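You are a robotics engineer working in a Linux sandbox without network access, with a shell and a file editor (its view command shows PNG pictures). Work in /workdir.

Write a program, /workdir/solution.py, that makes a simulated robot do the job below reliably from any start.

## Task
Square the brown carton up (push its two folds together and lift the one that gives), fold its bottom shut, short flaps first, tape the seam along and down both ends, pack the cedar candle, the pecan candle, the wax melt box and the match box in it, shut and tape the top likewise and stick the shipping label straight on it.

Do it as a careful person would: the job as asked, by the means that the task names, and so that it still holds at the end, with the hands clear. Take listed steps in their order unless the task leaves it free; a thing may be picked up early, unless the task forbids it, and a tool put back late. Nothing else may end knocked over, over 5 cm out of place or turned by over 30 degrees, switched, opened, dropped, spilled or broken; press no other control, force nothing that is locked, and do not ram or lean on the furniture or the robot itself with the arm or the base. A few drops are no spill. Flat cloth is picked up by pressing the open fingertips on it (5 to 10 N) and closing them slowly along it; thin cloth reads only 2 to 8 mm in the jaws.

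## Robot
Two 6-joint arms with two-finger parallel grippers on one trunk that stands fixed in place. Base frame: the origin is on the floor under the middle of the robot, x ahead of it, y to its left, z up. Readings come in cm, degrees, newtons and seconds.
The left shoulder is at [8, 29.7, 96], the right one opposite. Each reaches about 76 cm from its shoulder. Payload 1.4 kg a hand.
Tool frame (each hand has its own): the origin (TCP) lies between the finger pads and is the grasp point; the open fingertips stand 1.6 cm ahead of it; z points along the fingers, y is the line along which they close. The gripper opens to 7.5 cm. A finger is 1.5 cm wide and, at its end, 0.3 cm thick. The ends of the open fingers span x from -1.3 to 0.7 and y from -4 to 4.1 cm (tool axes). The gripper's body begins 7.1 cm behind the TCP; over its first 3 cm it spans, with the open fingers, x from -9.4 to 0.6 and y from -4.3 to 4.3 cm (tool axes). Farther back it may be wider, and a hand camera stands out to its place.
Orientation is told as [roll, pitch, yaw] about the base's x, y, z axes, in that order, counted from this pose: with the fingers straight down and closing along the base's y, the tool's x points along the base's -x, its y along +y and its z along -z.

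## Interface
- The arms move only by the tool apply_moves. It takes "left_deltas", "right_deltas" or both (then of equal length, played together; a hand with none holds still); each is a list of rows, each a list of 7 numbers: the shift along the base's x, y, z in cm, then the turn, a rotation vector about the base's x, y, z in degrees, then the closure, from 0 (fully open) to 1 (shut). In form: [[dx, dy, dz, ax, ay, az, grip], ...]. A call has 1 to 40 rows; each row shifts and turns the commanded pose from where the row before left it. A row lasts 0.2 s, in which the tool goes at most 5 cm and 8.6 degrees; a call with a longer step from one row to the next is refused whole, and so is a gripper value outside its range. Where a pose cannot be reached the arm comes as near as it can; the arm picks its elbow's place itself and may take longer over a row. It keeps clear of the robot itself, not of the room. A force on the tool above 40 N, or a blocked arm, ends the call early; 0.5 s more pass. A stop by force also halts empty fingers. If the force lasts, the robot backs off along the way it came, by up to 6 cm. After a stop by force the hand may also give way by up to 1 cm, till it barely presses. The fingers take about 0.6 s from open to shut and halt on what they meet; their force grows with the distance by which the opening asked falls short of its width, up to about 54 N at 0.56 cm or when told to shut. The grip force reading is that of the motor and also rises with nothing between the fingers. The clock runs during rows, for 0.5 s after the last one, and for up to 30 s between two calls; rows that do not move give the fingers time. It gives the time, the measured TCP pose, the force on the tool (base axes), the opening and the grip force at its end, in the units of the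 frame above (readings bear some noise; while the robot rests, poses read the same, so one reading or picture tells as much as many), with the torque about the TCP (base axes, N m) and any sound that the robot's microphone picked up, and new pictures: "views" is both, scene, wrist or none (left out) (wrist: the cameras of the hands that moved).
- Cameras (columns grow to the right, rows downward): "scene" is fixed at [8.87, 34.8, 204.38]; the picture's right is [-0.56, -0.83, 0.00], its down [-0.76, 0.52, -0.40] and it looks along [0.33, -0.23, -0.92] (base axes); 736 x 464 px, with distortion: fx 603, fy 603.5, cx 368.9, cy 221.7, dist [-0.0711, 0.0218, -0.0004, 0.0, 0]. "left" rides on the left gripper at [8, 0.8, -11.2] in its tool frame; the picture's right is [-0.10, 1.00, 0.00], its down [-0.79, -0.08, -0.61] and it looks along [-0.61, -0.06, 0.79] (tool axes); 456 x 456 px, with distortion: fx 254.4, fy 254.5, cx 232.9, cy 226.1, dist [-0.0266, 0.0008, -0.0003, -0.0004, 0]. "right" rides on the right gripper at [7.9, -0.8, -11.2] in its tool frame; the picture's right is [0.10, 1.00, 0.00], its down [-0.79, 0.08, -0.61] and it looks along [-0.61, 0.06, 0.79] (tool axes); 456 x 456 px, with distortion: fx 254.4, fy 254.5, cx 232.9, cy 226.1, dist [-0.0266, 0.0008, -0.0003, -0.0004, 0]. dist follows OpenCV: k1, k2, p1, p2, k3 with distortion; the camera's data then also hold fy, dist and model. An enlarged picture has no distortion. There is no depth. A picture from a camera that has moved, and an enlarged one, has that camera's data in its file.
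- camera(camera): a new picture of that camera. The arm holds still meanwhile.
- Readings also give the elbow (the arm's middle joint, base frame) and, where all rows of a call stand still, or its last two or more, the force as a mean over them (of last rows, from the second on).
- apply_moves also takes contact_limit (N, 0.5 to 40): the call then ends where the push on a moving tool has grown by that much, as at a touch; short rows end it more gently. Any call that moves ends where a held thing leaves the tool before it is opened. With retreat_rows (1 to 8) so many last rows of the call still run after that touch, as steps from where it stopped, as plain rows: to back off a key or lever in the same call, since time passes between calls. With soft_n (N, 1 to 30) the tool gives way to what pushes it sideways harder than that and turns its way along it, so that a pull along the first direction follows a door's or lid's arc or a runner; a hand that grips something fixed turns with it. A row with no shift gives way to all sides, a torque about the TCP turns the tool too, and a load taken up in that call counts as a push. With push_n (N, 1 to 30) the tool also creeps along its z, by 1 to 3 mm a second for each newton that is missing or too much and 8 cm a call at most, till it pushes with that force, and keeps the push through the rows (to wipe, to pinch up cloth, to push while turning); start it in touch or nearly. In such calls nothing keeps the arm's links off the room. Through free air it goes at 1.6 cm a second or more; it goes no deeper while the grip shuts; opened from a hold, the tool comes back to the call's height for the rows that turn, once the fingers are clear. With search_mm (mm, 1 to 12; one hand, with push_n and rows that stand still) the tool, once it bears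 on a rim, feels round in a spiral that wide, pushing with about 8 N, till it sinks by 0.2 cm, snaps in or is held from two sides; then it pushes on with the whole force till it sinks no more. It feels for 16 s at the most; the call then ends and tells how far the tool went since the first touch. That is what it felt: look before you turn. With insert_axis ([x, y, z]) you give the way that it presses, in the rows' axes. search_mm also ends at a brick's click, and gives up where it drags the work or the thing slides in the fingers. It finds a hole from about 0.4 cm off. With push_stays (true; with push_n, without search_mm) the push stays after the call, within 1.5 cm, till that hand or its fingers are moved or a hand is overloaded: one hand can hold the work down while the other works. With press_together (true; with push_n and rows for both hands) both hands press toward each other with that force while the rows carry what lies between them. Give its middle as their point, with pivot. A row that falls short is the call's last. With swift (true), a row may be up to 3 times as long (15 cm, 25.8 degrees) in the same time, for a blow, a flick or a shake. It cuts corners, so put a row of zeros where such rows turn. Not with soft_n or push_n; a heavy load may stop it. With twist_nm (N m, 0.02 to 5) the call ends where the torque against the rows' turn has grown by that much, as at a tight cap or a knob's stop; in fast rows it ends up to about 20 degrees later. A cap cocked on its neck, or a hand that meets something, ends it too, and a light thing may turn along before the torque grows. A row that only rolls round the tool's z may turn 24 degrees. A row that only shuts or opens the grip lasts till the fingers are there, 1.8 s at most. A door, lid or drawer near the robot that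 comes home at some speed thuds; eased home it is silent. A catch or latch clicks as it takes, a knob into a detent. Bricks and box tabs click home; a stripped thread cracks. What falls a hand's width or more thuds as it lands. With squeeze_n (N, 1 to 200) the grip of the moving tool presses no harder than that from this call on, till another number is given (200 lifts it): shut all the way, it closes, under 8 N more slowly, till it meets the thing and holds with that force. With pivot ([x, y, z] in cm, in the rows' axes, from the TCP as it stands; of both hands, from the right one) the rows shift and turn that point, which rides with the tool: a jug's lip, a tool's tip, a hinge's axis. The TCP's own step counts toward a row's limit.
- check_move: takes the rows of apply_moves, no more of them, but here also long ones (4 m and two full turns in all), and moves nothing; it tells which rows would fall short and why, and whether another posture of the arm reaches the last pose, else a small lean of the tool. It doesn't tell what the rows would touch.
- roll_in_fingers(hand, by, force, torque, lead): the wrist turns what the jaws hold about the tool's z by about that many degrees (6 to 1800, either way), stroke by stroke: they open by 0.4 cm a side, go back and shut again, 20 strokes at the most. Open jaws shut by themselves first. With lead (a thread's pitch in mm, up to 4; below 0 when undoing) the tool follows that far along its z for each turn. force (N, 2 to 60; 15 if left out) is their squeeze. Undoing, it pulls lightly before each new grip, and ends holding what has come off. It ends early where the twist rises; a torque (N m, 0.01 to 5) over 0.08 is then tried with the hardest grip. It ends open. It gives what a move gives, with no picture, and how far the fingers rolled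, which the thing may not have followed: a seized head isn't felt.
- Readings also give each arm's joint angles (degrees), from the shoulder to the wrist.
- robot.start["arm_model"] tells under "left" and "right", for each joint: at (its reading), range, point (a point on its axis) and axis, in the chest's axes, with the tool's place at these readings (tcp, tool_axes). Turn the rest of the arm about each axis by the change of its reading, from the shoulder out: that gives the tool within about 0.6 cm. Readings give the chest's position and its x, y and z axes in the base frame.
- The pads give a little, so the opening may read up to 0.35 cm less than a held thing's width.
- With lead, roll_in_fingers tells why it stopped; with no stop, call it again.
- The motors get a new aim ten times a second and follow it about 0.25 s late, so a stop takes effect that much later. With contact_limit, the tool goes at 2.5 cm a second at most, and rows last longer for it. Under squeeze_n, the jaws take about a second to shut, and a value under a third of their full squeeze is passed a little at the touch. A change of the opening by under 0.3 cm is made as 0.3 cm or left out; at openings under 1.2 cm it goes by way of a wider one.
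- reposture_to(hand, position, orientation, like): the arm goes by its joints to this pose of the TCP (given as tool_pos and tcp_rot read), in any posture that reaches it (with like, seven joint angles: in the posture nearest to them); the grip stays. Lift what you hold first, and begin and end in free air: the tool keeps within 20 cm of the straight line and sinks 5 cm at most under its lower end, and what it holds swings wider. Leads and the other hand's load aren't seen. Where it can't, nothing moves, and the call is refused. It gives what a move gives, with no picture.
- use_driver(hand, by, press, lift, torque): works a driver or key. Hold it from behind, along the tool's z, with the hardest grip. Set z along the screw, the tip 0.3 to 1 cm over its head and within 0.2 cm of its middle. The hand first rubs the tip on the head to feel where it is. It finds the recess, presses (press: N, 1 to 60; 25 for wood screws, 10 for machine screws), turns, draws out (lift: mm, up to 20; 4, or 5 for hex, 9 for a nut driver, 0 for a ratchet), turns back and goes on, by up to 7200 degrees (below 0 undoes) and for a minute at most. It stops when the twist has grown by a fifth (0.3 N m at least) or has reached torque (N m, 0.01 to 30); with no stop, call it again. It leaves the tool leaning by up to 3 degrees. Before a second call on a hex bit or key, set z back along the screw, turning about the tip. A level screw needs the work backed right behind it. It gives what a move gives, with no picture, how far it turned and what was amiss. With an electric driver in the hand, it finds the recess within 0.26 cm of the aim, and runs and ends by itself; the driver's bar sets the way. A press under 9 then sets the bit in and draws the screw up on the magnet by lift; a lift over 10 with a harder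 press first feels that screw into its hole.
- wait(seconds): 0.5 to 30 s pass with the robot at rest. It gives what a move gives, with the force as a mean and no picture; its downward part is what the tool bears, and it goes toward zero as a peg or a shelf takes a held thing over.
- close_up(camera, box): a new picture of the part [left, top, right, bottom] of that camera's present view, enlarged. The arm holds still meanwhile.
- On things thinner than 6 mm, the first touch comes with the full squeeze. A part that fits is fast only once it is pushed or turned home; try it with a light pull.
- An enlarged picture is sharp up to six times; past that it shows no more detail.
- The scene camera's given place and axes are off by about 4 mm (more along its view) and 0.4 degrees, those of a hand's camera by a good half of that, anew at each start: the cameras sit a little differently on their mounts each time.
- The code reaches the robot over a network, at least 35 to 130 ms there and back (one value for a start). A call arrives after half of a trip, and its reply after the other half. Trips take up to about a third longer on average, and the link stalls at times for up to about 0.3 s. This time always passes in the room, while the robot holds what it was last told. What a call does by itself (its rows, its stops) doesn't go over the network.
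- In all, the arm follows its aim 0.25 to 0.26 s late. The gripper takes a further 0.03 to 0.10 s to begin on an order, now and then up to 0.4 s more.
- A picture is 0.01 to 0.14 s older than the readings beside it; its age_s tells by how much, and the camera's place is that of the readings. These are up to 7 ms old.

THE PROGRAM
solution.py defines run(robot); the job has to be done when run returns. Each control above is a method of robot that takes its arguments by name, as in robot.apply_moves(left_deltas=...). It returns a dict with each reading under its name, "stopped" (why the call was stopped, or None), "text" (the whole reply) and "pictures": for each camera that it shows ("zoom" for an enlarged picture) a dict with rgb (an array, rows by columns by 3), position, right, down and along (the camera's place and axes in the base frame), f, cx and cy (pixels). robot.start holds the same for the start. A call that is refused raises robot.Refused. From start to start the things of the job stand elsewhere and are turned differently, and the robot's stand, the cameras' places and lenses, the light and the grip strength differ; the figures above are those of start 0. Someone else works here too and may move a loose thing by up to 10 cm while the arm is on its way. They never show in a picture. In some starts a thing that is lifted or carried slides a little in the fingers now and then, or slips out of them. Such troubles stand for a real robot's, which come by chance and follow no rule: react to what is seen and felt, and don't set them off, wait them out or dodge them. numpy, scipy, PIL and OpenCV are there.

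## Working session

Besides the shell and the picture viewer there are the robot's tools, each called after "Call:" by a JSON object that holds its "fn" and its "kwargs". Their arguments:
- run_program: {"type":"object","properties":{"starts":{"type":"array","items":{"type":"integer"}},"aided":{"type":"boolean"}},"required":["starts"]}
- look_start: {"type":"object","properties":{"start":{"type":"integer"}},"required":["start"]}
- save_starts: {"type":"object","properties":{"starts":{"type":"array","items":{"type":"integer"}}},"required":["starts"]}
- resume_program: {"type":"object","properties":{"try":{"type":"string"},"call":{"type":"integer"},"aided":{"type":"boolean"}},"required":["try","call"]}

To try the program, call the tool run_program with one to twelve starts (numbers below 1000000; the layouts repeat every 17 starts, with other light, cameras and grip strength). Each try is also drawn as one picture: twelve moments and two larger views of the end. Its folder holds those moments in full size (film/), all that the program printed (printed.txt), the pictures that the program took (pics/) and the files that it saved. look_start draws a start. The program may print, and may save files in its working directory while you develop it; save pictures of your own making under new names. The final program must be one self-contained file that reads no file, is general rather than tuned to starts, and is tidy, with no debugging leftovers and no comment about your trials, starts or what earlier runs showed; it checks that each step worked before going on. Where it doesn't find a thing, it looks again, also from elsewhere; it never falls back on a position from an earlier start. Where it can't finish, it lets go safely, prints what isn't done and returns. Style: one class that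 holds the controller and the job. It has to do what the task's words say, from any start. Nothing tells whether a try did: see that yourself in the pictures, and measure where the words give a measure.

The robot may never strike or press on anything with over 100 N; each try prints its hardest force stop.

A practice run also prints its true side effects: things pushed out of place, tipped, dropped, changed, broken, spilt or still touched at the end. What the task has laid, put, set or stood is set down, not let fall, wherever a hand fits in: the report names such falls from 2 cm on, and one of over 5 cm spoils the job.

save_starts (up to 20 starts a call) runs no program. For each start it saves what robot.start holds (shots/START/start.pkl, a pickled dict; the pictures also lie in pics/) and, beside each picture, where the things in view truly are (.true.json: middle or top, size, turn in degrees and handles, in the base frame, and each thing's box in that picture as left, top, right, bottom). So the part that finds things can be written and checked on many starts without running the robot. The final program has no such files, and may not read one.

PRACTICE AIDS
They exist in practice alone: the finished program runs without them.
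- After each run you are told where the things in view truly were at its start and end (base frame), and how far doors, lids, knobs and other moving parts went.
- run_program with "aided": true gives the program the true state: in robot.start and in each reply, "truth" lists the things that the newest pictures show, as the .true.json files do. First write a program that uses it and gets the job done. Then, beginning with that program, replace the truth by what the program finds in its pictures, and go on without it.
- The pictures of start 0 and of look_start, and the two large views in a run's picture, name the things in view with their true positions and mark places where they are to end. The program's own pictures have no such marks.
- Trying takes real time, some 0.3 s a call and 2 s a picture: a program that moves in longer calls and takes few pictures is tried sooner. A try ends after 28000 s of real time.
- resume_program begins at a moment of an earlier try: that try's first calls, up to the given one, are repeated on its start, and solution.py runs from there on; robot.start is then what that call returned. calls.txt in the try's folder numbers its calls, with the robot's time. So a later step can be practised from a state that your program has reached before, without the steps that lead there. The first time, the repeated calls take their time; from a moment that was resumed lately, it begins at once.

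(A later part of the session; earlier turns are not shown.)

```bash
cd /workdir; cat src/p0_geom.py
```

```text
"""Makes up a flat carton, packs it, tapes it and labels it with a two-armed robot.

Lengths are in cm, angles in degrees, forces in N. Poses are 4 x 4 matrices in the base frame.
"""
import itertools

import cv2
import numpy as np
from scipy.spatial.transform import Rotation

X, Y, Z = np.eye(3)
DOWN = np.diag([-1., 1., -1.])
SIDE = {'left': 1, 'right': -1}
OTHER = {'left': 'right', 'right': 'left'}
TABLE = 76.

# The arms. Joints: swing, shoulder, elbow, wrist pitch, wrist yaw, roll.
SHOULDER_OUT, UPPER_ARM, FOREARM, WRIST_LINK = 2., 26.4, 25.22, 7.4
WRIST = np.array([-4.4, 0, -16.63])
FINGERTIP = np.array([0, 0, 1.6])
TIP_BALLS = 10
FINGER_OUTLINE = np.array([(x, y * (.3 + .2 * up), -up) for up in np.arange(0, 4, .4) for y in (-1, 1)
                           for x in (.6, -.7 - .7 * up)])
JOINT_LOW = np.array([-140, -88, 3, -74.2, -88, -118])
JOINT_HIGH = np.array([140, 118, 161.2, 101.8, 88, 118])
JOINT_STIFFNESS = np.array([80., 80, 80, 10, 10, 10])

# The carton. Its frame has x toward the left wall, y toward the back wall and z toward the top.
LENGTH, WIDTH, CARD, FLAP = 21., 14.5, .35, 7.3
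LONG_HINGE, SHORT_HINGE = 5.1, 4.7
REACH = LONG_HINGE + FLAP
OVERBEND = 135.
PINCH = 8.
FOLD_ARM, FLAP_STIFFNESS = 5.2, .0055


def vec(*values):
    return np.array(values, float)


def unit(v):
    return v / np.linalg.norm(v, axis=-1, keepdims=True)


def sin(degrees):
    return np.sin(np.radians(degrees))


def cos(degrees):
    return np.cos(np.radians(degrees))


def heading(v):
    return np.degrees(np.arctan2(v[1], v[0]))


def wrap(degrees, period=360):
    return (degrees + period / 2) % period - period / 2


def rot(axis, degrees):
    return Rotation.from_rotvec(unit(np.asarray(axis, float)) * degrees, degrees=True).as_matrix()


def rotvec(R):
    return Rotation.from_matrix(R).as_rotvec(degrees=True)


def axes(z, x):
    """The rotation whose z is the given one and whose x is as near to the given one as can be."""
    z = unit(np.asarray(z, float))
    x = unit(x - z * np.dot(x, z))
    return np.column_stack([x, np.cross(z, x), z])


def pose(position=(0, 0, 0), R=np.eye(3)):
    M = np.eye(4)
    M[:3, :3], M[:3, 3] = R, position
    return M


def tip_pose(point, R, aside=0.):
    """The tool pose that has the end of the fingers, or a place so far aside of it along y, at this point."""
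    return pose(point - R @ (FINGERTIP + aside * Y), R)


def leaning(yaw=0., outward=0., leftward=0.):
    """The tool's axes with the fingers swung from straight down, all then turned by the yaw."""
    return rot(Z, yaw) @ rot(X, leftward) @ rot(Y, -outward) @ DOWN


def apply(M, points):
    return np.asarray(points, float) @ M[:3, :3].T + M[:3, 3]


def inverse(M):
    return np.linalg.inv(M)


def shifted(M, step):
    return pose(step) @ M


def backed(M, distance):
    return M @ pose((0, 0, -distance))


def turned(M, point, axis, degrees):
    R = rot(axis, degrees)
    return pose(point - R @ point, R) @ M


def blend(A, B, s):
    turn = Rotation.from_rotvec(s * rotvec(B[:3, :3] @ A[:3, :3].T), degrees=True).as_matrix()
    return pose(A[:3, 3] + s * (B[:3, 3] - A[:3, 3]), turn @ A[:3, :3])


def steps_between(A, B, step, turn):
    far = max(np.linalg.norm(B[:3, 3] - A[:3, 3]) / step, np.linalg.norm(rotvec(B[:3, :3] @ A[:3, :3].T)) / turn)
    return max(1, int(np.ceil(far - 1e-6)))


def densified(poses, step=3., turn=10.):
    out = [poses[0]]
    for A, B in zip(poses, poses[1:]):
        n = steps_between(A, B, step, turn)
        out += [blend(A, B, k / n) for k in range(1, n + 1)]
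    return np.array(out)


def in_step(paths, step, turn):
    """Cuts the hands' paths into equally many short steps, so that they reach their waypoints together."""
    rows = {hand: [path[0]] for hand, path in paths.items()}
    for i in range(max(map(len, paths.values())) - 1):
        legs = {hand: (path[min(i, len(path) - 1)], path[min(i + 1, len(path) - 1)]) for hand, path in paths.items()}
        n = max(steps_between(A, B, step, turn) for A, B in legs.values())
        for hand, (A, B) in legs.items():
            rows[hand] += [blend(A, B, k / n) for k in range(1, n + 1)]
    return rows


def arm_base(hand):
    return vec(6, 30 * SIDE[hand], 96)


def solve_joints(hand, M):
    """The joint angles for tool poses, and how far inside their limits they are (below 0: out of reach)."""
    R = M[..., :3, :3]
    wrist = M[..., :3, 3] + R @ WRIST - arm_base(hand)
    swing = np.arctan2(wrist[..., 1], wrist[..., 0])
    out = np.stack([np.cos(swing), np.sin(swing), 0 * swing], -1)
    z = R[..., 2]
    pitch = np.arctan2((z * out).sum(-1), -z[..., 2])
    r = (wrist * out).sum(-1) - SHOULDER_OUT - WRIST_LINK * np.sin(pitch)
    up = wrist[..., 2] + WRIST_LINK * np.cos(pitch)
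    span = np.hypot(r, up)
    elbow = np.arccos(np.clip((span ** 2 - UPPER_ARM ** 2 - FOREARM ** 2) / (2 * UPPER_ARM * FOREARM), -1, 1))
    shoulder = np.arctan2(r, up) - np.arctan2(FOREARM * np.sin(elbow), UPPER_ARM + FOREARM * np.cos(elbow))
    k = out * np.cos(pitch)[..., None] + Z * np.sin(pitch)[..., None]
    yaw = np.arcsin(np.clip((z * np.cross(Z, out)).sum(-1), -1, 1))
    roll = np.arctan2((R[..., 1] * k).sum(-1), -(R[..., 0] * k).sum(-1))
    q = wrap(np.degrees(np.stack([swing, shoulder, elbow, np.pi - pitch - shoulder - elbow, yaw, roll], -1)))
    margin = np.minimum(q - JOINT_LOW, JOINT_HIGH - q).min(-1)
    return q, np.minimum(margin, 15 * (UPPER_ARM + FOREARM - 0.5 - span))


def arm_frames(hand, q):
    """The tool poses for joint angles, with a point on each joint's axis and that axis."""
    swing, shoulder, elbow, bend, yaw, roll = np.radians(np.moveaxis(q, -1, 0))[..., None]
    out = X * np.cos(swing) + Y * np.sin(swing)
    side = np.cross(Z, out)
    link = lambda a: out * np.sin(a) + Z * np.cos(a)
    total = shoulder + elbow + bend
    p0 = arm_base(hand) + 0 * out
    p1 = p0 + SHOULDER_OUT * out
    p2 = p1 + UPPER_ARM * link(shoulder)
    p3 = p2 + FOREARM * link(shoulder + elbow)
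    p4 = p3 + WRIST_LINK * link(total)
    k = link(total - np.pi / 2)
    z = link(total) * np.cos(yaw) + side * np.sin(yaw)
    x = -k * np.cos(roll) - np.cross(z, k) * np.sin(roll)
    M = np.zeros(q.shape[:-1] + (4, 4))
    M[..., :3, :3] = np.stack([x, np.cross(z, x), z], -1)
    M[..., :3, 3] = p4 - M[..., :3, :3] @ WRIST
    M[..., 3, 3] = 1
    return M, np.stack([p0, p1, p2, p3, p4, p4], -2), np.stack([Z + 0 * z, side, side, side, k, z], -2)


def loaded(hand, M, force, point=None):
    """The command that leaves the soft arm at M while the tool exerts this force at the point."""
    q = solve_joints(hand, M)[0]
    _, points, joint_axes = arm_frames(hand, q)
    point = apply(M, FINGERTIP) if point is None else point
    torque = np.cross(joint_axes, point - points) @ force / 100
    return arm_frames(hand, np.clip(q + np.degrees(torque / JOINT_STIFFNESS), JOINT_LOW + 1, JOINT_HIGH - 1))[0]


def hand_balls(hand, gap):
    """Balls (x, y, z, radius in the tool frame) that cover the fingers, the gripper's body and its camera."""
    balls = []
    for z, out, radius, xs in ((1.35, .15, .25, (-.35, .35)), (0, .3, .35, (.25, -.6, -1.3)),
                               (-2, .55, .6, (0, -1.5, -3)), (-4.3, 1.1, 1, (-.4, -2.5, -4.5)),
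                               (-5.8, 1.9, 1, (-.4, -3, -6, -8.5))):
        balls += [(x, s * (gap / 2 + out), z, radius) for s in (-1, 1) for x in xs]
    balls += [(x, y, -7.5, 1.3) for x in (-.6, -4.4, -8.2) for y in (-3.1, 0, 3.1)]
    balls += [(-8.3, 0, -9.5, 1.5), (-4.4, 0, -10.5, 3), (-4.4, 0, -13.5, 3.1), (-4.4, 0, -16.6, 3.3)]
    balls += [(x, SIDE[hand] * .5, -11.5, .7) for x in (1, 2.5, 4, 5.5)] + [(8.7, SIDE[hand] * .8, -11.8, 1.8)]
    return np.array(balls)


def arm_balls(hand, q, tool_balls):
    """Balls in the base frame that cover the arm, after those that ride on its tool."""
    M, points, joint_axes = arm_frames(hand, q)
    shoulder, elbow, pitch, wrist = np.moveaxis(points[..., 1:5, :], -2, 0)
    k, along = joint_axes[..., 4, :], unit(pitch - elbow)
    knee = elbow + 5.8 * np.cross(along, joint_axes[..., 2, :]) + 1.4 * along
    links = [(wrist + 5.3 * k, 3.7), ((wrist + 4 * k + pitch) / 2, 3.7), (pitch, 4.4), (elbow, 5), (knee, 4.6)]
    links += [(knee + (pitch - knee) * t, 3.9) for t in (.2, .4, .6, .8)]
    links += [(elbow + (shoulder - elbow) * t, 3.9) for t in (.2, .4)]
    riding = np.einsum('...ij,kj->...ki', M[..., :3, :3], tool_balls[:, :3]) + M[..., None, :3, 3]
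    centres = np.concatenate([riding, np.stack([p for p, _ in links], -2)], -2)
    radii = np.r_[tool_balls[:, 3], [r for _, r in links]]
    return np.concatenate([centres, np.broadcast_to(radii[:, None], centres.shape[:-1] + (1,))], -1)


def box_gap(balls, box):
    """The least distance from the balls to a box given as (pose of its middle, half sizes)."""
    M, half = box
    d = np.abs((balls[..., :3] - M[:3, 3]) @ M[:3, :3]) - half
    return (np.linalg.norm(np.maximum(d, 0), axis=-1) + np.minimum(d.max(-1), 0) - balls[..., 3]).min(-1)


def ball_gap(balls, others):
    d = np.linalg.norm(balls[..., :, None, :3] - others[..., None, :, :3], axis=-1)
    return (d - balls[..., :, None, 3] - others[..., None, :, 3]).min((-1, -2))


def box_corners(M, half):
    return apply(M, np.array(list(itertools.product((-1, 1), repeat=3))) * half)


def wall_frames(angle=90.):
    """For each wall: the pose of its inner face's middle in the carton's frame (y inward), and its width."""
    slant = WIDTH / 2 * vec(-cos(angle), sin(angle), 0)
    return {'front': (pose(-slant), LENGTH), 'back': (pose(slant, rot(Z, 180)), LENGTH),
            'left': (pose(LENGTH / 2 * X, rot(Z, 180 - angle)), WIDTH),
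            'right': (pose(-LENGTH / 2 * X, rot(Z, -angle)), WIDTH)}


def flap_frame(wall, end, fold=0., angle=90.):
    """A flap's pose at the middle of its hinge: x along it, y toward its inner side, z out to its edge."""
    frame, width = wall_frames(angle)[wall]
    hinge = LONG_HINGE if width == LENGTH else SHORT_HINGE
    return frame @ pose((0, -CARD / 2, end * hinge), np.diag([end, 1., end]) @ rot(X, -fold))


def carton_plates(K, folds=None, angle=90.):
    """The walls and flaps as boxes. Folds holds the flaps' angles by (wall, end); end is 1 on top, -1 below."""
    plates = {}
    for wall, (frame, width) in wall_frames(angle).items():
        plates['carton ' + wall] = (K @ frame @ pose((0, -CARD / 2, 0)), vec(width / 2, CARD / 2, LONG_HINGE))
        for end in (1, -1):
            flap = flap_frame(wall, end, (folds or {}).get((wall, end), 0.), angle) @ pose((0, 0, FLAP / 2))
            plates[f'carton {wall} {end}'] = (K @ flap, vec(width / 2 - .1, CARD / 2, FLAP / 2))
    return plates


def plate_corners(plates):
    return np.concatenate([box_corners(*plate) for plate in plates.values()])


def plate_points(plates):
    grid = np.array([(x, 0, z) for x in np.linspace(-1, 1, 7) for z in (-1, 0, 1)])
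    return np.concatenate([apply(M, grid * half) for M, half in plates.values()])


def lying(flat, angle):
    """The carton's pose while it lies on its front wall, whose frame has x toward the top flaps."""
    return flat @ pose((0, -WIDTH / 2 * cos(angle), CARD + WIDTH / 2 * sin(angle)), np.column_stack([Y, Z, X]))


def carry_path(start, end, corners, lift=1., count=12):
    """Carton poses from start to end with its lowest corner just clear of the table."""
    path = []
    for s in np.linspace(0, 1, count):
        K = blend(start, end, s)
        path.append(shifted(K, (TABLE + lift * min(1, 6 * s, 6 - 6 * s) - apply(K, corners)[:, 2].min()) * Z))


def project(picture, points):
    """The pixels at which a picture shows these points."""
    d = np.asarray(points, float) - picture['position']
    depth = np.maximum(d @ picture['along'], 1e-3)
    x, y = d @ picture['right'] / depth, d @ picture['down'] / depth
    if picture.get('dist') is not None:
        k1, k2, p1, p2, k3 = picture['dist']
        r = np.minimum(x * x + y * y, 2.5)
        g = 1 + r * (k1 + r * (k2 + r * k3))
        x, y = x * g + 2 * p1 * x * y + p2 * (r + 2 * x * x), y * g + p1 * (r + 2 * y * y) + 2 * p2 * x * y
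    return np.stack([picture['f'] * x + picture['cx'], picture.get('fy', picture['f']) * y + picture['cy']], -1)


def rays(picture, pixels):
    pixels = np.asarray(pixels, float)
    K = np.array([[picture['f'], 0, picture['cx']], [0, picture.get('fy', picture['f']), picture['cy']], [0, 0, 1]])
    dist = None if picture.get('dist') is None else np.array(picture['dist'], float)
    n = cv2.undistortPoints(pixels.reshape(-1, 1, 2), K, dist).reshape(pixels.shape)
    return n[..., :1] * np.array(picture['right']) + n[..., 1:] * np.array(picture['down']) + picture['along']


def on_plane(picture, pixels, height):
    d = rays(picture, pixels)
    return picture['position'] + d * ((height - picture['position'][2]) / d[..., 2:])




def seen_at(picture, image, points):
    """The values of an image of the picture's size at a grid of points in space; zero outside of it."""
    pixels = project(picture, points).astype(np.float32)
    return cv2.remap(image, pixels[..., 0], pixels[..., 1], cv2.INTER_LINEAR)


def grid(frame, xs, ys, z=0.):
    return apply(frame, np.stack(np.broadcast_arrays(xs[:, None], ys[None, :], z), -1))


def tint(picture, blur=1.):
    """For each pixel: the logs of red and of blue over green, and the log of green."""
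    logs = np.log(cv2.GaussianBlur(picture['rgb'].astype(np.float32), (0, 0), blur) + 6)
    return np.dstack([logs[..., 0] - logs[..., 1], logs[..., 2] - logs[..., 1], logs[..., 1]])


def card_likeness(picture, inside):
    """From 1 where a pixel has the colour that the points on the carton have, to -1; 0 on the robot's black parts."""
    tints = tint(picture)
    samples = seen_at(picture, tints, inside).reshape(-1, 3)
    samples = samples[(samples[:, 0] > .05) & (samples[:, 1] < -.15)]
    if not len(samples):
        return np.zeros(tints.shape[:2], np.float32)
    card = np.median(samples[samples[:, 0] <= np.quantile(samples[:, 0], .7)], axis=0)
    apart = np.hypot((tints[..., 0] - card[0]) / .115, (tints[..., 1] - card[1]) / .22)
    black = (tints[..., 2] < card[2] - .45) & (np.hypot(tints[..., 0], tints[..., 1]) < .22)
    return np.where(black, 0, np.clip(2.5 * (1 - apart), -1, 1)).astype(np.float32)


def on_flap(flap, along, R, standoff=0.):
    """The pose of a shut hand whose fingers lie against the outer face of a flap, near its edge."""
    outline = FINGER_OUTLINE @ R.T @ flap[:3, :3]
    depth = outline[outline[:, 2] < FLAP - FOLD_ARM, 1].max()
    return tip_pose(apply(flap, (along, -CARD / 2 - depth - standoff, FOLD_ARM)), R)
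```

```bash
cd /workdir; cat src/p1_ctl.py src/p2_see.py
```

```text
class Packer:
    """The controller of the two arms, and the job."""

    def __init__(self, robot):
        self.robot = robot
        self.reply = robot.start
        self.aim = {hand: self.measured(hand) for hand in SIDE}
        self.sent = dict(self.aim)
        self.weight = {hand: (0., np.zeros(3)) for hand in SIDE}
        self.closure = {hand: 1. if self.reply[hand + '_finger_force'] > 3 else 1 - self.gap(hand) / 7.5
                        for hand in SIDE}
        self.load = {hand: np.zeros((0, 4)) for hand in SIDE}
        self.world = {'robot': (pose((4.5, 0, 87.8)), vec(12.5, 42.5, 2.5)),
                      'mast': (pose((-4, 0, 150)), vec(7, 7, 62)),
                      'table': (pose((70, 0, TABLE - 20)), vec(50, 120, 20))}
        self.random = np.random.default_rng(0)

    # ---- readings

    def call(self, name, **arguments):
        reply = getattr(self.robot, name)(**arguments)
        if 'left_tool_pos' in reply:
            self.reply = reply
        return reply

    def measured(self, hand):
        turn = Rotation.from_euler('xyz', self.reply[hand + '_tcp_rot'], degrees=True).as_matrix()
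        return pose(self.reply[hand + '_tool_pos'], turn @ DOWN)

    def tip(self, hand):
        return apply(self.measured(hand), FINGERTIP)

    def gap(self, hand):
        return self.reply[hand + '_finger_gap']

    def force(self, hand):
        return np.array(self.reply[hand + '_wrist_force'], float)

    def place_carton(self, K, folds=None, angle=90.):
        for name in [name for name in self.world if name.startswith('carton')]:
            del self.world[name]
        self.world.update(carton_plates(K, folds, angle))

    # ---- moving

    def bearing(self, hand, M):
        """The command that keeps the hand at M under the weight of what it holds."""
        weight, centre = self.weight[hand]
        return loaded(hand, M, weight * Z, apply(M, centre)) if weight else M

    def follow(self, paths, gaps=None, step=2.5, turn=6., hold=1, **options):
        """Takes the hands through their waypoints in step with each other. False if the robot stopped short."""
        for hand, gap in (gaps or {}).items():
            self.closure[hand] = float(np.clip(1 - gap / 7.5, 0, 1))
        paths = {hand: [self.aim[hand], *paths.get(hand, [self.aim[hand]])] for hand in {**paths, **(gaps or {})}}
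        rows = in_step(paths, step, turn)
        self.aim.update({hand: poses[-1] for hand, poses in rows.items()})
        rows = {hand: [self.sent[hand]] + [self.bearing(hand, M) for M in poses[1:]] for hand, poses in rows.items()}
        rows = in_step(rows, min(1.5 * step, 4.9), min(1.5 * turn, 8.5))
        rows = {hand: poses + poses[-1:] * hold for hand, poses in rows.items()}
        for first in range(0, max(map(len, rows.values())) - 1, 40):
            part = {hand: poses[first:first + 41] for hand, poses in rows.items()}
            deltas = {hand + '_deltas': [np.r_[B[:3, 3] - A[:3, 3], rotvec(B[:3, :3] @ A[:3, :3].T),
                                               self.closure[hand]].tolist() for A, B in zip(poses, poses[1:])]
                      for hand, poses in part.items()}
            reply = self.call('apply_moves', **deltas, **options)
            if reply['stopped'] or any('out of reach' in key for key in reply):
                for hand in part:
                    self.aim[hand] = self.sent[hand] = self.measured(hand)
                return False
            self.sent.update({hand: poses[-1] for hand, poses in part.items()})
        return True

    def move(self, hand, *poses, gap=None, **options):
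        return self.follow({hand: poses or [self.aim[hand]]}, None if gap is None else {hand: gap}, **options)

    def balls(self, hand, q, gap=None):
        gap = self.gap(hand) if gap is None else gap
        return arm_balls(hand, q, np.vstack([hand_balls(hand, gap), self.load[hand]]))

    def clearances(self, hand, q, gap=None, skip=()):
        """How near the arm comes to each known thing, and to the other arm, over these joint angles."""
        balls = self.balls(hand, q, gap)
        near = {name: box_gap(balls, box).min() for name, box in self.world.items() if not name.startswith(tuple(skip))}
        if 'arm' not in skip:
            other = OTHER[hand]
            near['arm'] = ball_gap(balls, self.balls(other, solve_joints(other, self.aim[other])[0])).min()
        return near

    def room(self, hand, poses, gap=None, skip=('arm',)):
        """The least room along a path in cm, where four degrees from a joint's limit count as one."""
        q, margin = solve_joints(hand, densified(poses))
        leap = np.abs(np.diff(q, axis=0)).max(initial=0)
        return min(margin.min() / 4, (60 - leap) / 4, *self.clearances(hand, q, gap, skip).values())

    def rooms(self, hand, paths, gap, skip=(), touched=None):
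        """For many paths of equal length: the least room along each, and the arm's balls at each of their poses.

        Touched lists a box for each pose, which only the fingertips may meet.
        """
        q, margin = solve_joints(hand, np.asarray(paths))
        balls = self.balls(hand, q, gap)
        room = np.minimum(margin.min(1), 70 - np.abs(np.diff(q, axis=1)).max((1, 2), initial=0)) / 4
        live = room > -2
        for name, box in self.world.items():
            if not name.startswith(tuple(skip)):
                room[live] = np.minimum(room[live], box_gap(balls[live], box).min(1, initial=9))
        for k, box in enumerate(touched or ()):
            room[live] = np.minimum(room[live], .8 + box_gap(balls[live, k, TIP_BALLS:], box))
        return room, balls

    def best_pair(self, scores, balls):
        """Which path each hand takes: the two that score highest without the arms meeting."""
        top = {hand: np.argsort(-scores[hand])[:25] for hand in SIDE}
        room, left, right = max((min(scores['left'][i], scores['right'][j],
                                     ball_gap(balls['left'][i], balls['right'][j]).min())
                                 + .1 * (scores['left'][i] + scores['right'][j]), i, j)
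                                for i in top['left'] for j in top['right'])
        return room, {'left': left, 'right': right}

    def plan(self, hand, goal, gap=None, skip=()):
        """Tool poses that lead to the goal clear of everything, by way of random waypoints if need be."""
        start, _ = solve_joints(hand, self.aim[hand])
        end, margin = solve_joints(hand, goal)
        if margin < 0:
            raise RuntimeError(f'the {hand} hand cannot reach its next place')
        gap = max(self.gap(hand), gap or 0)
        ends = self.clearances(hand, np.array([start, end]), gap, skip)
        weight = vec(3, 3, 2, 1.3, 1.3, .8)
        for wanted, spread, count in ((3, 0, 0), (3, 15, 1), (3, 30, 1), (2.5, 25, 2), (1.5, 35, 2), (1, 40, 3)):
            middles = np.linspace(start, end, count + 2)[1:-1]
            vias = middles + self.random.normal(size=(150 if count else 1, count, 6)) * spread * 1.5 / weight
            routes = [np.vstack([start, np.clip(via, JOINT_LOW + 6, JOINT_HIGH - 6), end]) for via in vias]
            for route in sorted(routes, key=lambda r: np.linalg.norm(np.diff(r, axis=0) * weight, axis=1).sum()):
                q = np.vstack([np.linspace(a, b, 2 + int(np.linalg.norm((b - a) * weight) / 6))[1:]
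                               for a, b in zip(route, route[1:])])
                near = self.clearances(hand, q, gap, skip)
                if all(near[name] >= min(wanted, ends[name] - .3) for name in near):
                    return arm_frames(hand, q)[0]
        raise RuntimeError(f'no free way for the {hand} hand')

    def travel(self, hand, goal, gap=None, skip=(), step=4.5):
        """Takes the hand through free air to the goal."""
        for _ in range(3):
            way = list(self.plan(hand, goal, gap, skip))
            kept = [self.aim[hand]]
            for here, after in zip(way, way[1:]):
                if steps_between(kept[-1], after, step, 8.4) > 1:
                    kept.append(here)
            if self.move(hand, *kept[1:], goal, gap=gap, step=step, turn=8.4):
                return
        raise RuntimeError(f'the {hand} hand is held up on its way')


    # ---- looking

    def picture(self, camera):
        return self.call('camera', camera=camera)['pictures'][camera]

    def lag(self, hand):
        """How far the fingertips have come to rest short of their aim."""
        return apply(self.aim[hand], FINGERTIP) - self.tip(hand)

    def fold_offset(self, hand, flat, along):
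        """How much farther to the left this hand's camera sees its fold than the frame of the flat carton has it."""
        picture, side = self.picture(hand), SIDE[hand]
        edge = LENGTH / 2 + .25 if hand == 'left' else -LENGTH / 2 - WIDTH
        xs, ys = along + np.arange(-2, 7, .1), np.arange(-4.5, 4.5, .05)
        likeness = card_likeness(picture, grid(flat, xs, edge - side * np.arange(2, 6, .2), 1))
        profile = seen_at(picture, likeness, grid(flat, xs, edge + side * ys, .8)).mean(0)
        steps = np.convolve(profile, np.r_[-np.ones(20), np.ones(20)] / 40, 'same')[25:-25]
        self.log_('edge', [100 * steps.max()], side * ys[25 + steps.argmax()])
        if steps.max() < .25:
            raise RuntimeError(f'the {hand} camera does not see its fold')
        return side * ys[25 + steps.argmax()]
```

```bash
cd /workdir; cat src/p3_open.py src/p4_turn.py src/p5_fold.py
```

```text
    # ---- squaring the carton up

    def best(self, options, score, what):
        """The option with the highest score, which is its room in cm."""
        room, choice = max(((score(option), k) for k, option in enumerate(options)))
        self.log_(what, options[choice], room)
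        if room < -1.5:
            raise RuntimeError(f'no room to {what}')
        return options[choice]

    def fold_pose(self, hand, flat, angle, along, outward, standoff=0., lean=None):
        """The pose of a shut hand at its fold of the carton, whose short walls stand at this angle."""
        if hand == 'left':
            point = (along, LENGTH / 2 + .7 + standoff, np.interp(angle, [80, 95], [0, .5]))
            usual = -np.clip(angle - 66, 27, 50)
        else:
            out, down = np.interp(angle, [0, 90, 125], [0, .6, 1.2]), np.interp(angle, [0, 20, 90], [0, .4, .8])
            point = (along, -LENGTH / 2 - WIDTH * cos(angle) - standoff - out, WIDTH * sin(angle) - down)
            usual = np.interp(angle, [15, 80], [0, -12])
        return tip_pose(apply(flat, point), leaning(heading(flat[:, 0]), outward, usual if lean is None else lean))

    def opening_place(self, flat):
        """Where the carton has room to be bent over, near where it lies."""
        def room(frame):
            clear = min(box_gap(np.c_[points, 0 * points[:, 0]], box)
                        for points in (plate_points(carton_plates(lying(frame, a), angle=a)) for a in (70, OVERBEND))
                        for name, box in self.world.items() if not name.startswith(('table', 'carton')))
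            hands = [self.room(hand, [self.fold_pose(hand, frame, angle, 0, 26 - 4 * SIDE[hand]) for angle in angles], 0,
                               ('arm', 'table', 'carton')) for hand, angles in
                     (('left', (90, 125)), ('right', (90, 125)))]
            return min(2.5, clear, *hands) - .02 * np.linalg.norm(frame[:2, 3] - self.bench[:2])
        frames = [pose((self.bench[0] + x, self.bench[1] + y, TABLE), rot(Z, yaw)) for x in (-3, 0, 3)
                  for y in (-8, -5, -2, 1) for yaw in (0, heading(flat[:, 0]) / 2)]
        return self.best(frames, room, 'open the carton')

    def meet_folds(self, flat):
        """Feels for the table beside each fold with the shut fingers, and pushes the carton against the left ones."""
        across, leans = flat[:3, 1], {'left': -25, 'right': -15}

        def stances(option):
            along, shift = option

            def room(hand, outward):
                entry = self.fold_pose(hand, flat, 0, along, outward, .7, leans[hand])
                path = [shifted(entry, 6 * Z), entry, self.fold_pose(hand, flat, 0, along, outward, SIDE[hand] * shift)]
                return min(2.5, self.room(hand, path, 0, ('arm', 'table', 'carton'))) - .01 * abs(outward - 12)
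            return {hand: max((room(hand, outward), outward) for outward in (0, 10, 20, 30)) for hand in SIDE}

        along, shift = self.best(list(itertools.product((-2.5, 0, 2.5), (.5, 1.5, 2.5))), lambda option: min(
            stances(option).values())[0] - .1 * abs(option[0]) - .2 * option[1], 'reach the folds')
        outward = {hand: stance[1] for hand, stance in stances((along, shift)).items()}
        entry = lambda hand: self.fold_pose(hand, flat, 0, along, outward[hand], .6, leans[hand])
        for hand in SIDE:
            self.travel(hand, shifted(entry(hand), 7 * Z), gap=0)
        self.follow({hand: [shifted(entry(hand), 3 * Z)] for hand in SIDE}, step=1.5)
        seen = {hand: 0 if self.dry else self.fold_offset(hand, flat, along) for hand in SIDE}
        places = {hand: shifted(entry(hand), seen[hand] * across + self.lag(hand) * (1, 1, 0)) for hand in SIDE}
        self.follow({hand: [shifted(M, 3 * Z), shifted(M, -1.2 * Z)] for hand, M in places.items()}, step=1.2, hold=2)
        floor = {hand: self.tip(hand)[2] - TABLE for hand in SIDE}
        stand = lambda hand: shifted(self.fold_pose(hand, flat, 0, along, outward[hand]), errors[hand])
        errors = {hand: (seen[hand] - seen['left']) * across + floor[hand] * Z for hand in SIDE}
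        flat = shifted(flat, across * (seen['left'] + shift))
        if shift > .5:
            self.move('left', shifted(self.aim['left'], 2 * Z), shifted(stand('left'), .8 * Z), step=1)
        for push in (4, 9):
            self.follow({'left': [loaded('left', stand('left'), -(push - 4) * across - 8 * Z)],
                         'right': [loaded('right', stand('right'), push * across - 3 * Z)]}, step=.7, hold=2)
        self.note_('met', list(floor.values()))
        return flat, along, errors, outward

    def square_up(self, flat, goal):
        """Pushes the folds together, lifts the right one, and bends the carton so far over that it springs back square."""
        flat, along, errors, outward = self.meet_folds(flat)

        def pushing(angle, push, slid=0., lift=0., drag=0.):
            frame = blend(flat, goal, slid)
            leans = {'left': np.interp(slid, [0, 1], [outward['left'], 22]),
                     'right': np.interp(angle, [15, 75], [outward['right'], 30])}
            left, right = (shifted(self.fold_pose(hand, frame, angle, along, leans[hand]), errors[hand]) for hand in SIDE)
            force = push * unit(apply(left, FINGERTIP) - apply(right, FINGERTIP))
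            extra = drag * unit(goal[:3, 3] - flat[:3, 3]) - np.interp(angle, [75, 90], [6, 0]) * Z
            return loaded('left', left, extra - force * (1, 1, 0)), loaded('right', shifted(right, lift * Z), force)

        def run(*states, **options):
            self.follow(dict(zip(SIDE, zip(*states))), **options)

        run(pushing(0, 8), pushing(0, 8, lift=2.2), pushing(0, 30, lift=2.2), step=.8, turn=2, hold=3)
        run(pushing(14, 19), pushing(30, 14), step=.7, turn=2)
        self.note_('30', np.linalg.norm(self.tip('left') - self.tip('right')))
        run(*(pushing(angle, push) for angle, push in ((45, 10), (60, 7.5), (75, 6), (85, 5), (95, 4.5))), step=1, turn=3)
        run(pushing(95, 4.5, .05, drag=2), pushing(95, 4.5, 1, drag=2), step=1, turn=3)
        self.note_('slid')
        run(pushing(110, 4.5, 1), pushing(124, 4.5, 1), step=1, turn=3, hold=3)
        self.note_('124')
        run(pushing(110, 2, 1), pushing(95, 1, 1), pushing(80, 0, 1), step=1.5, turn=3)
        across = goal[:3, 1]
        self.follow({'left': [shifted(self.aim['left'], 3 * across), shifted(self.aim['left'], 7 * across + 9 * Z)],
                     'right': [shifted(self.aim['right'], -6 * across), shifted(self.aim['right'], 6 * Z - 7 * across)]})

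    def bend_over(self, K, angle, farthest):
        """Presses on top of the lying carton and takes it over to the farthest angle."""
        yaw = heading(K[:3, 0]) - 90
        flat = pose((*apply(K, (WIDTH / 2 * cos(angle), -WIDTH / 2 * sin(angle), 0))[:2], TABLE), rot(Z, yaw))
        across = flat[:3, 1]

        def on_top(at, press, push=0., lift=0.):
            point = apply(flat, (0, 4 - LENGTH / 2 - WIDTH * cos(at), WIDTH * sin(at) + 2 * CARD + lift))
            return loaded('right', tip_pose(point, leaning(yaw, 22, 0)), push * across - press * Z)

        self.travel('right', on_top(angle, 0, lift=4), gap=2)
        self.move('right', on_top(angle, 4, 1), step=1)
        way = np.linspace(angle, farthest, 8)[1:]
        self.move('right', *(on_top(at, np.interp(at, [75, 90, 120, 150], [6, 9, 8, 6]),
                                    np.interp(at, [75, 100, 130], [2.5, 3, 0])) for at in way), step=1, hold=3)
        self.note_('bent')
        self.move('right', *(on_top(at, np.interp(at, [100, farthest], [0, 3])) for at in np.linspace(farthest, 95, 5)[1:]),
                  on_top(92, 0, lift=4), step=1)

    # ---- turning the carton

    def pinch_pose(self, hand, K, grip, lean, swing, standoff=0.):
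        """The pose of a shut hand whose fingertips meet a short wall at the grip (y, z in the carton's frame)."""
        side = SIDE[hand]
        R = rot(Z, heading(K[:3, 0]) - 90) @ rot(Y, -swing) @ rot(X, -side * lean) @ DOWN
        return tip_pose(apply(K, (side * (LENGTH / 2 + CARD + .2 + standoff), *grip)), R)

    def carry(self, K, goal, grip, folds=None, lift=1.):
        """Takes the carton between two fingertips, on which it turns till the grip is uppermost, and sets it down."""
        way = carry_path(K, goal, plate_corners(carton_plates(np.eye(4), folds)), lift)
        turn = rotvec(goal[:3, :3] @ K[:3, :3].T) @ K[:3, 0]
        self.place_carton(K, folds)

        def poses(hand, style):
            lean, first, last = style
            return [self.pinch_pose(hand, at, grip, lean, swing) for at, swing in zip(way, np.linspace(first, last, len(way)))]

        def score(hand, style):
            path = poses(hand, style)
            ends = [self.pinch_pose(hand, at, grip, style[0], swing, 3) for at, swing in ((K, style[1]), (goal, style[2]))]
            helps = (style[1] - style[2]) * np.sign(turn) * (abs(turn) > 30)
            return (min(2.5, self.room(hand, [ends[0], *path[::2], path[-1], ends[1]], 0, ('arm', 'carton')))
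                    + .005 * helps - .02 * abs(style[0] - 40))

        styles = list(itertools.product((32, 40, 50), (0, 15, 30, 45, 60), (0, 15, 30, 45)))
        style = {hand: self.best(styles, lambda s: score(hand, s), 'hold the carton') for hand in SIDE}
        off = lambda at, end, standoff: {hand: [self.pinch_pose(hand, at, grip, style[hand][0], style[hand][end], standoff)]
                                         for hand in SIDE}
        for hand, (M,) in off(K, 1, 3).items():
            self.travel(hand, M, gap=0)
        self.follow(off(K, 1, .8), step=1)
        lags = {hand: self.lag(hand) - K[:3, 0] * (self.lag(hand) @ K[:3, 0]) for hand in SIDE}
        paths = {hand: [loaded(hand, shifted(M, lags[hand]), -SIDE[hand] * PINCH * at[:3, 0])
                        for at, M in zip(way, poses(hand, style[hand]))] for hand in SIDE}
        self.follow({hand: [shifted(M, lags[hand]), paths[hand][0]] for hand, (M,) in off(K, 1, 0).items()}, step=.8, hold=2)
        self.note_('held')
        for part in (slice(1, 5), slice(5, 10), slice(10, 11)):
            self.follow({hand: path[part] for hand, path in paths.items()}, step=1, turn=3, hold=2)
            self.note_(part.stop)
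        self.follow({hand: [shifted(path[-1], -.4 * Z)] for hand, path in paths.items()}, step=.5, hold=2)
        self.note_('down')
        self.follow(off(goal, 2, 3.5), step=.8)
        self.place_carton(goal, folds)
        self.note_('off')

    # ---- folding the flaps

    def folding_pose(self, K, end, wall, style, angle, standoff=0.):
        """Style: the place along the flap, the hand's outward lean at first and at last, its lean along, its roll."""
        along, first, last, sideways, roll = style
        flap = K @ flap_frame(wall, end, angle)
        outward = -(K @ wall_frames()[wall][0])[:3, 1]
        lean = np.interp(angle, [30, 130], [first, last])
        R = axes(flap[:3, 0] * sin(sideways) - (outward * sin(lean) + Z * cos(lean)) * cos(sideways), outward)
        return on_flap(flap, along, R @ rot(Z, roll), standoff)

    def folding_styles(self, K, end, walls, farthest):
        """For each hand: the wall whose flap it folds, and the style in which it has most room."""
        walls = sorted(walls, key=lambda wall: apply(K, wall_frames()[wall][0][:3, 3]) @ vec(.3, -1, 0))
        angles = np.linspace(0, farthest, 6)
        leans = [(first, last) for first in (-25, 0, 25, 45, 65) for last in (-15, 0, 15, 30) if abs(first - last) < 51]
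        choices = []
        for along in (-2, 0, 2):
            scores, balls, styles = {}, {}, {}
            for hand, wall in zip(SIDE, walls):
                styles[hand] = [(SIDE[hand] * along, *lean, sideways, roll) for lean in leans
                                for sideways in (-50, -30, -15, 0, 15, 30, 50) for roll in (0, 90, 180, 270)]
                paths = [[self.folding_pose(K, end, wall, style, angle) for angle in angles] for style in styles[hand]]
                touched = [carton_plates(K, {(wall, end): angle})[f'carton {wall} {end}'] for angle in angles]
                room, balls[hand] = self.rooms(hand, paths, 0, [f'carton {w} {end}' for w in walls], touched)
                scores[hand] = np.minimum(room, 1.2) - np.abs(np.array(styles[hand]) - (0, 45, 20, 0, 0)) @ (.03, .004, .002, .004, 0)
            room, chosen = self.best_pair(scores, balls)
            choices.append((room, {hand: (wall, styles[hand][chosen[hand]]) for hand, wall in zip(SIDE, walls)}))
        return max(choices, key=lambda choice: choice[0])

    def fold_pair(self, K, end, walls, folds, farthest):
        """Bends two opposite flaps in at once, one with each hand, so that their pushes cancel out."""
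        self.place_carton(K, folds)
        room, work = self.folding_styles(K, end, walls, farthest)
        self.log_('fold', [*work['left'][1], *work['right'][1]], room)
        if room < -1.5:
            raise RuntimeError('no room to fold the flaps')
        finger = lambda hand, angle, standoff=0.: self.folding_pose(K, end, *work[hand], angle, standoff)
        for hand in SIDE:
            self.travel(hand, finger(hand, 0, 3), gap=0)
        self.follow({hand: [finger(hand, 0, 1)] for hand in SIDE}, step=1)
        lags = {hand: self.lag(hand) for hand in SIDE}
        stiffness = FLAP_STIFFNESS * wall_frames()[walls[0]][1]

        def bend(angles, strains, hold=1):
            self.follow({hand: [loaded(hand, shifted(finger(hand, angle), lags[hand] * .5),
                                       stiffness * strain * (K @ flap_frame(work[hand][0], end, angle))[:3, 1])
                                for angle, strain in zip(angles, strains)] for hand in SIDE}, step=.8, turn=3, hold=hold)
            self.note_(angles[-1])

        for angles in np.array_split(np.linspace(0, farthest, 12), 3):
            bend(angles, np.interp(angles, [0, 20, 90, 140], [0, 45, 55, 40]), hold=2)
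        self.mark('bent')
        bend(np.linspace(farthest, .5 * farthest, 6)[1:], (30, 20, 10, 0, 0))
        self.follow({hand: [backed(self.aim[hand], 6)] for hand in SIDE})
        self.note_('off')
```

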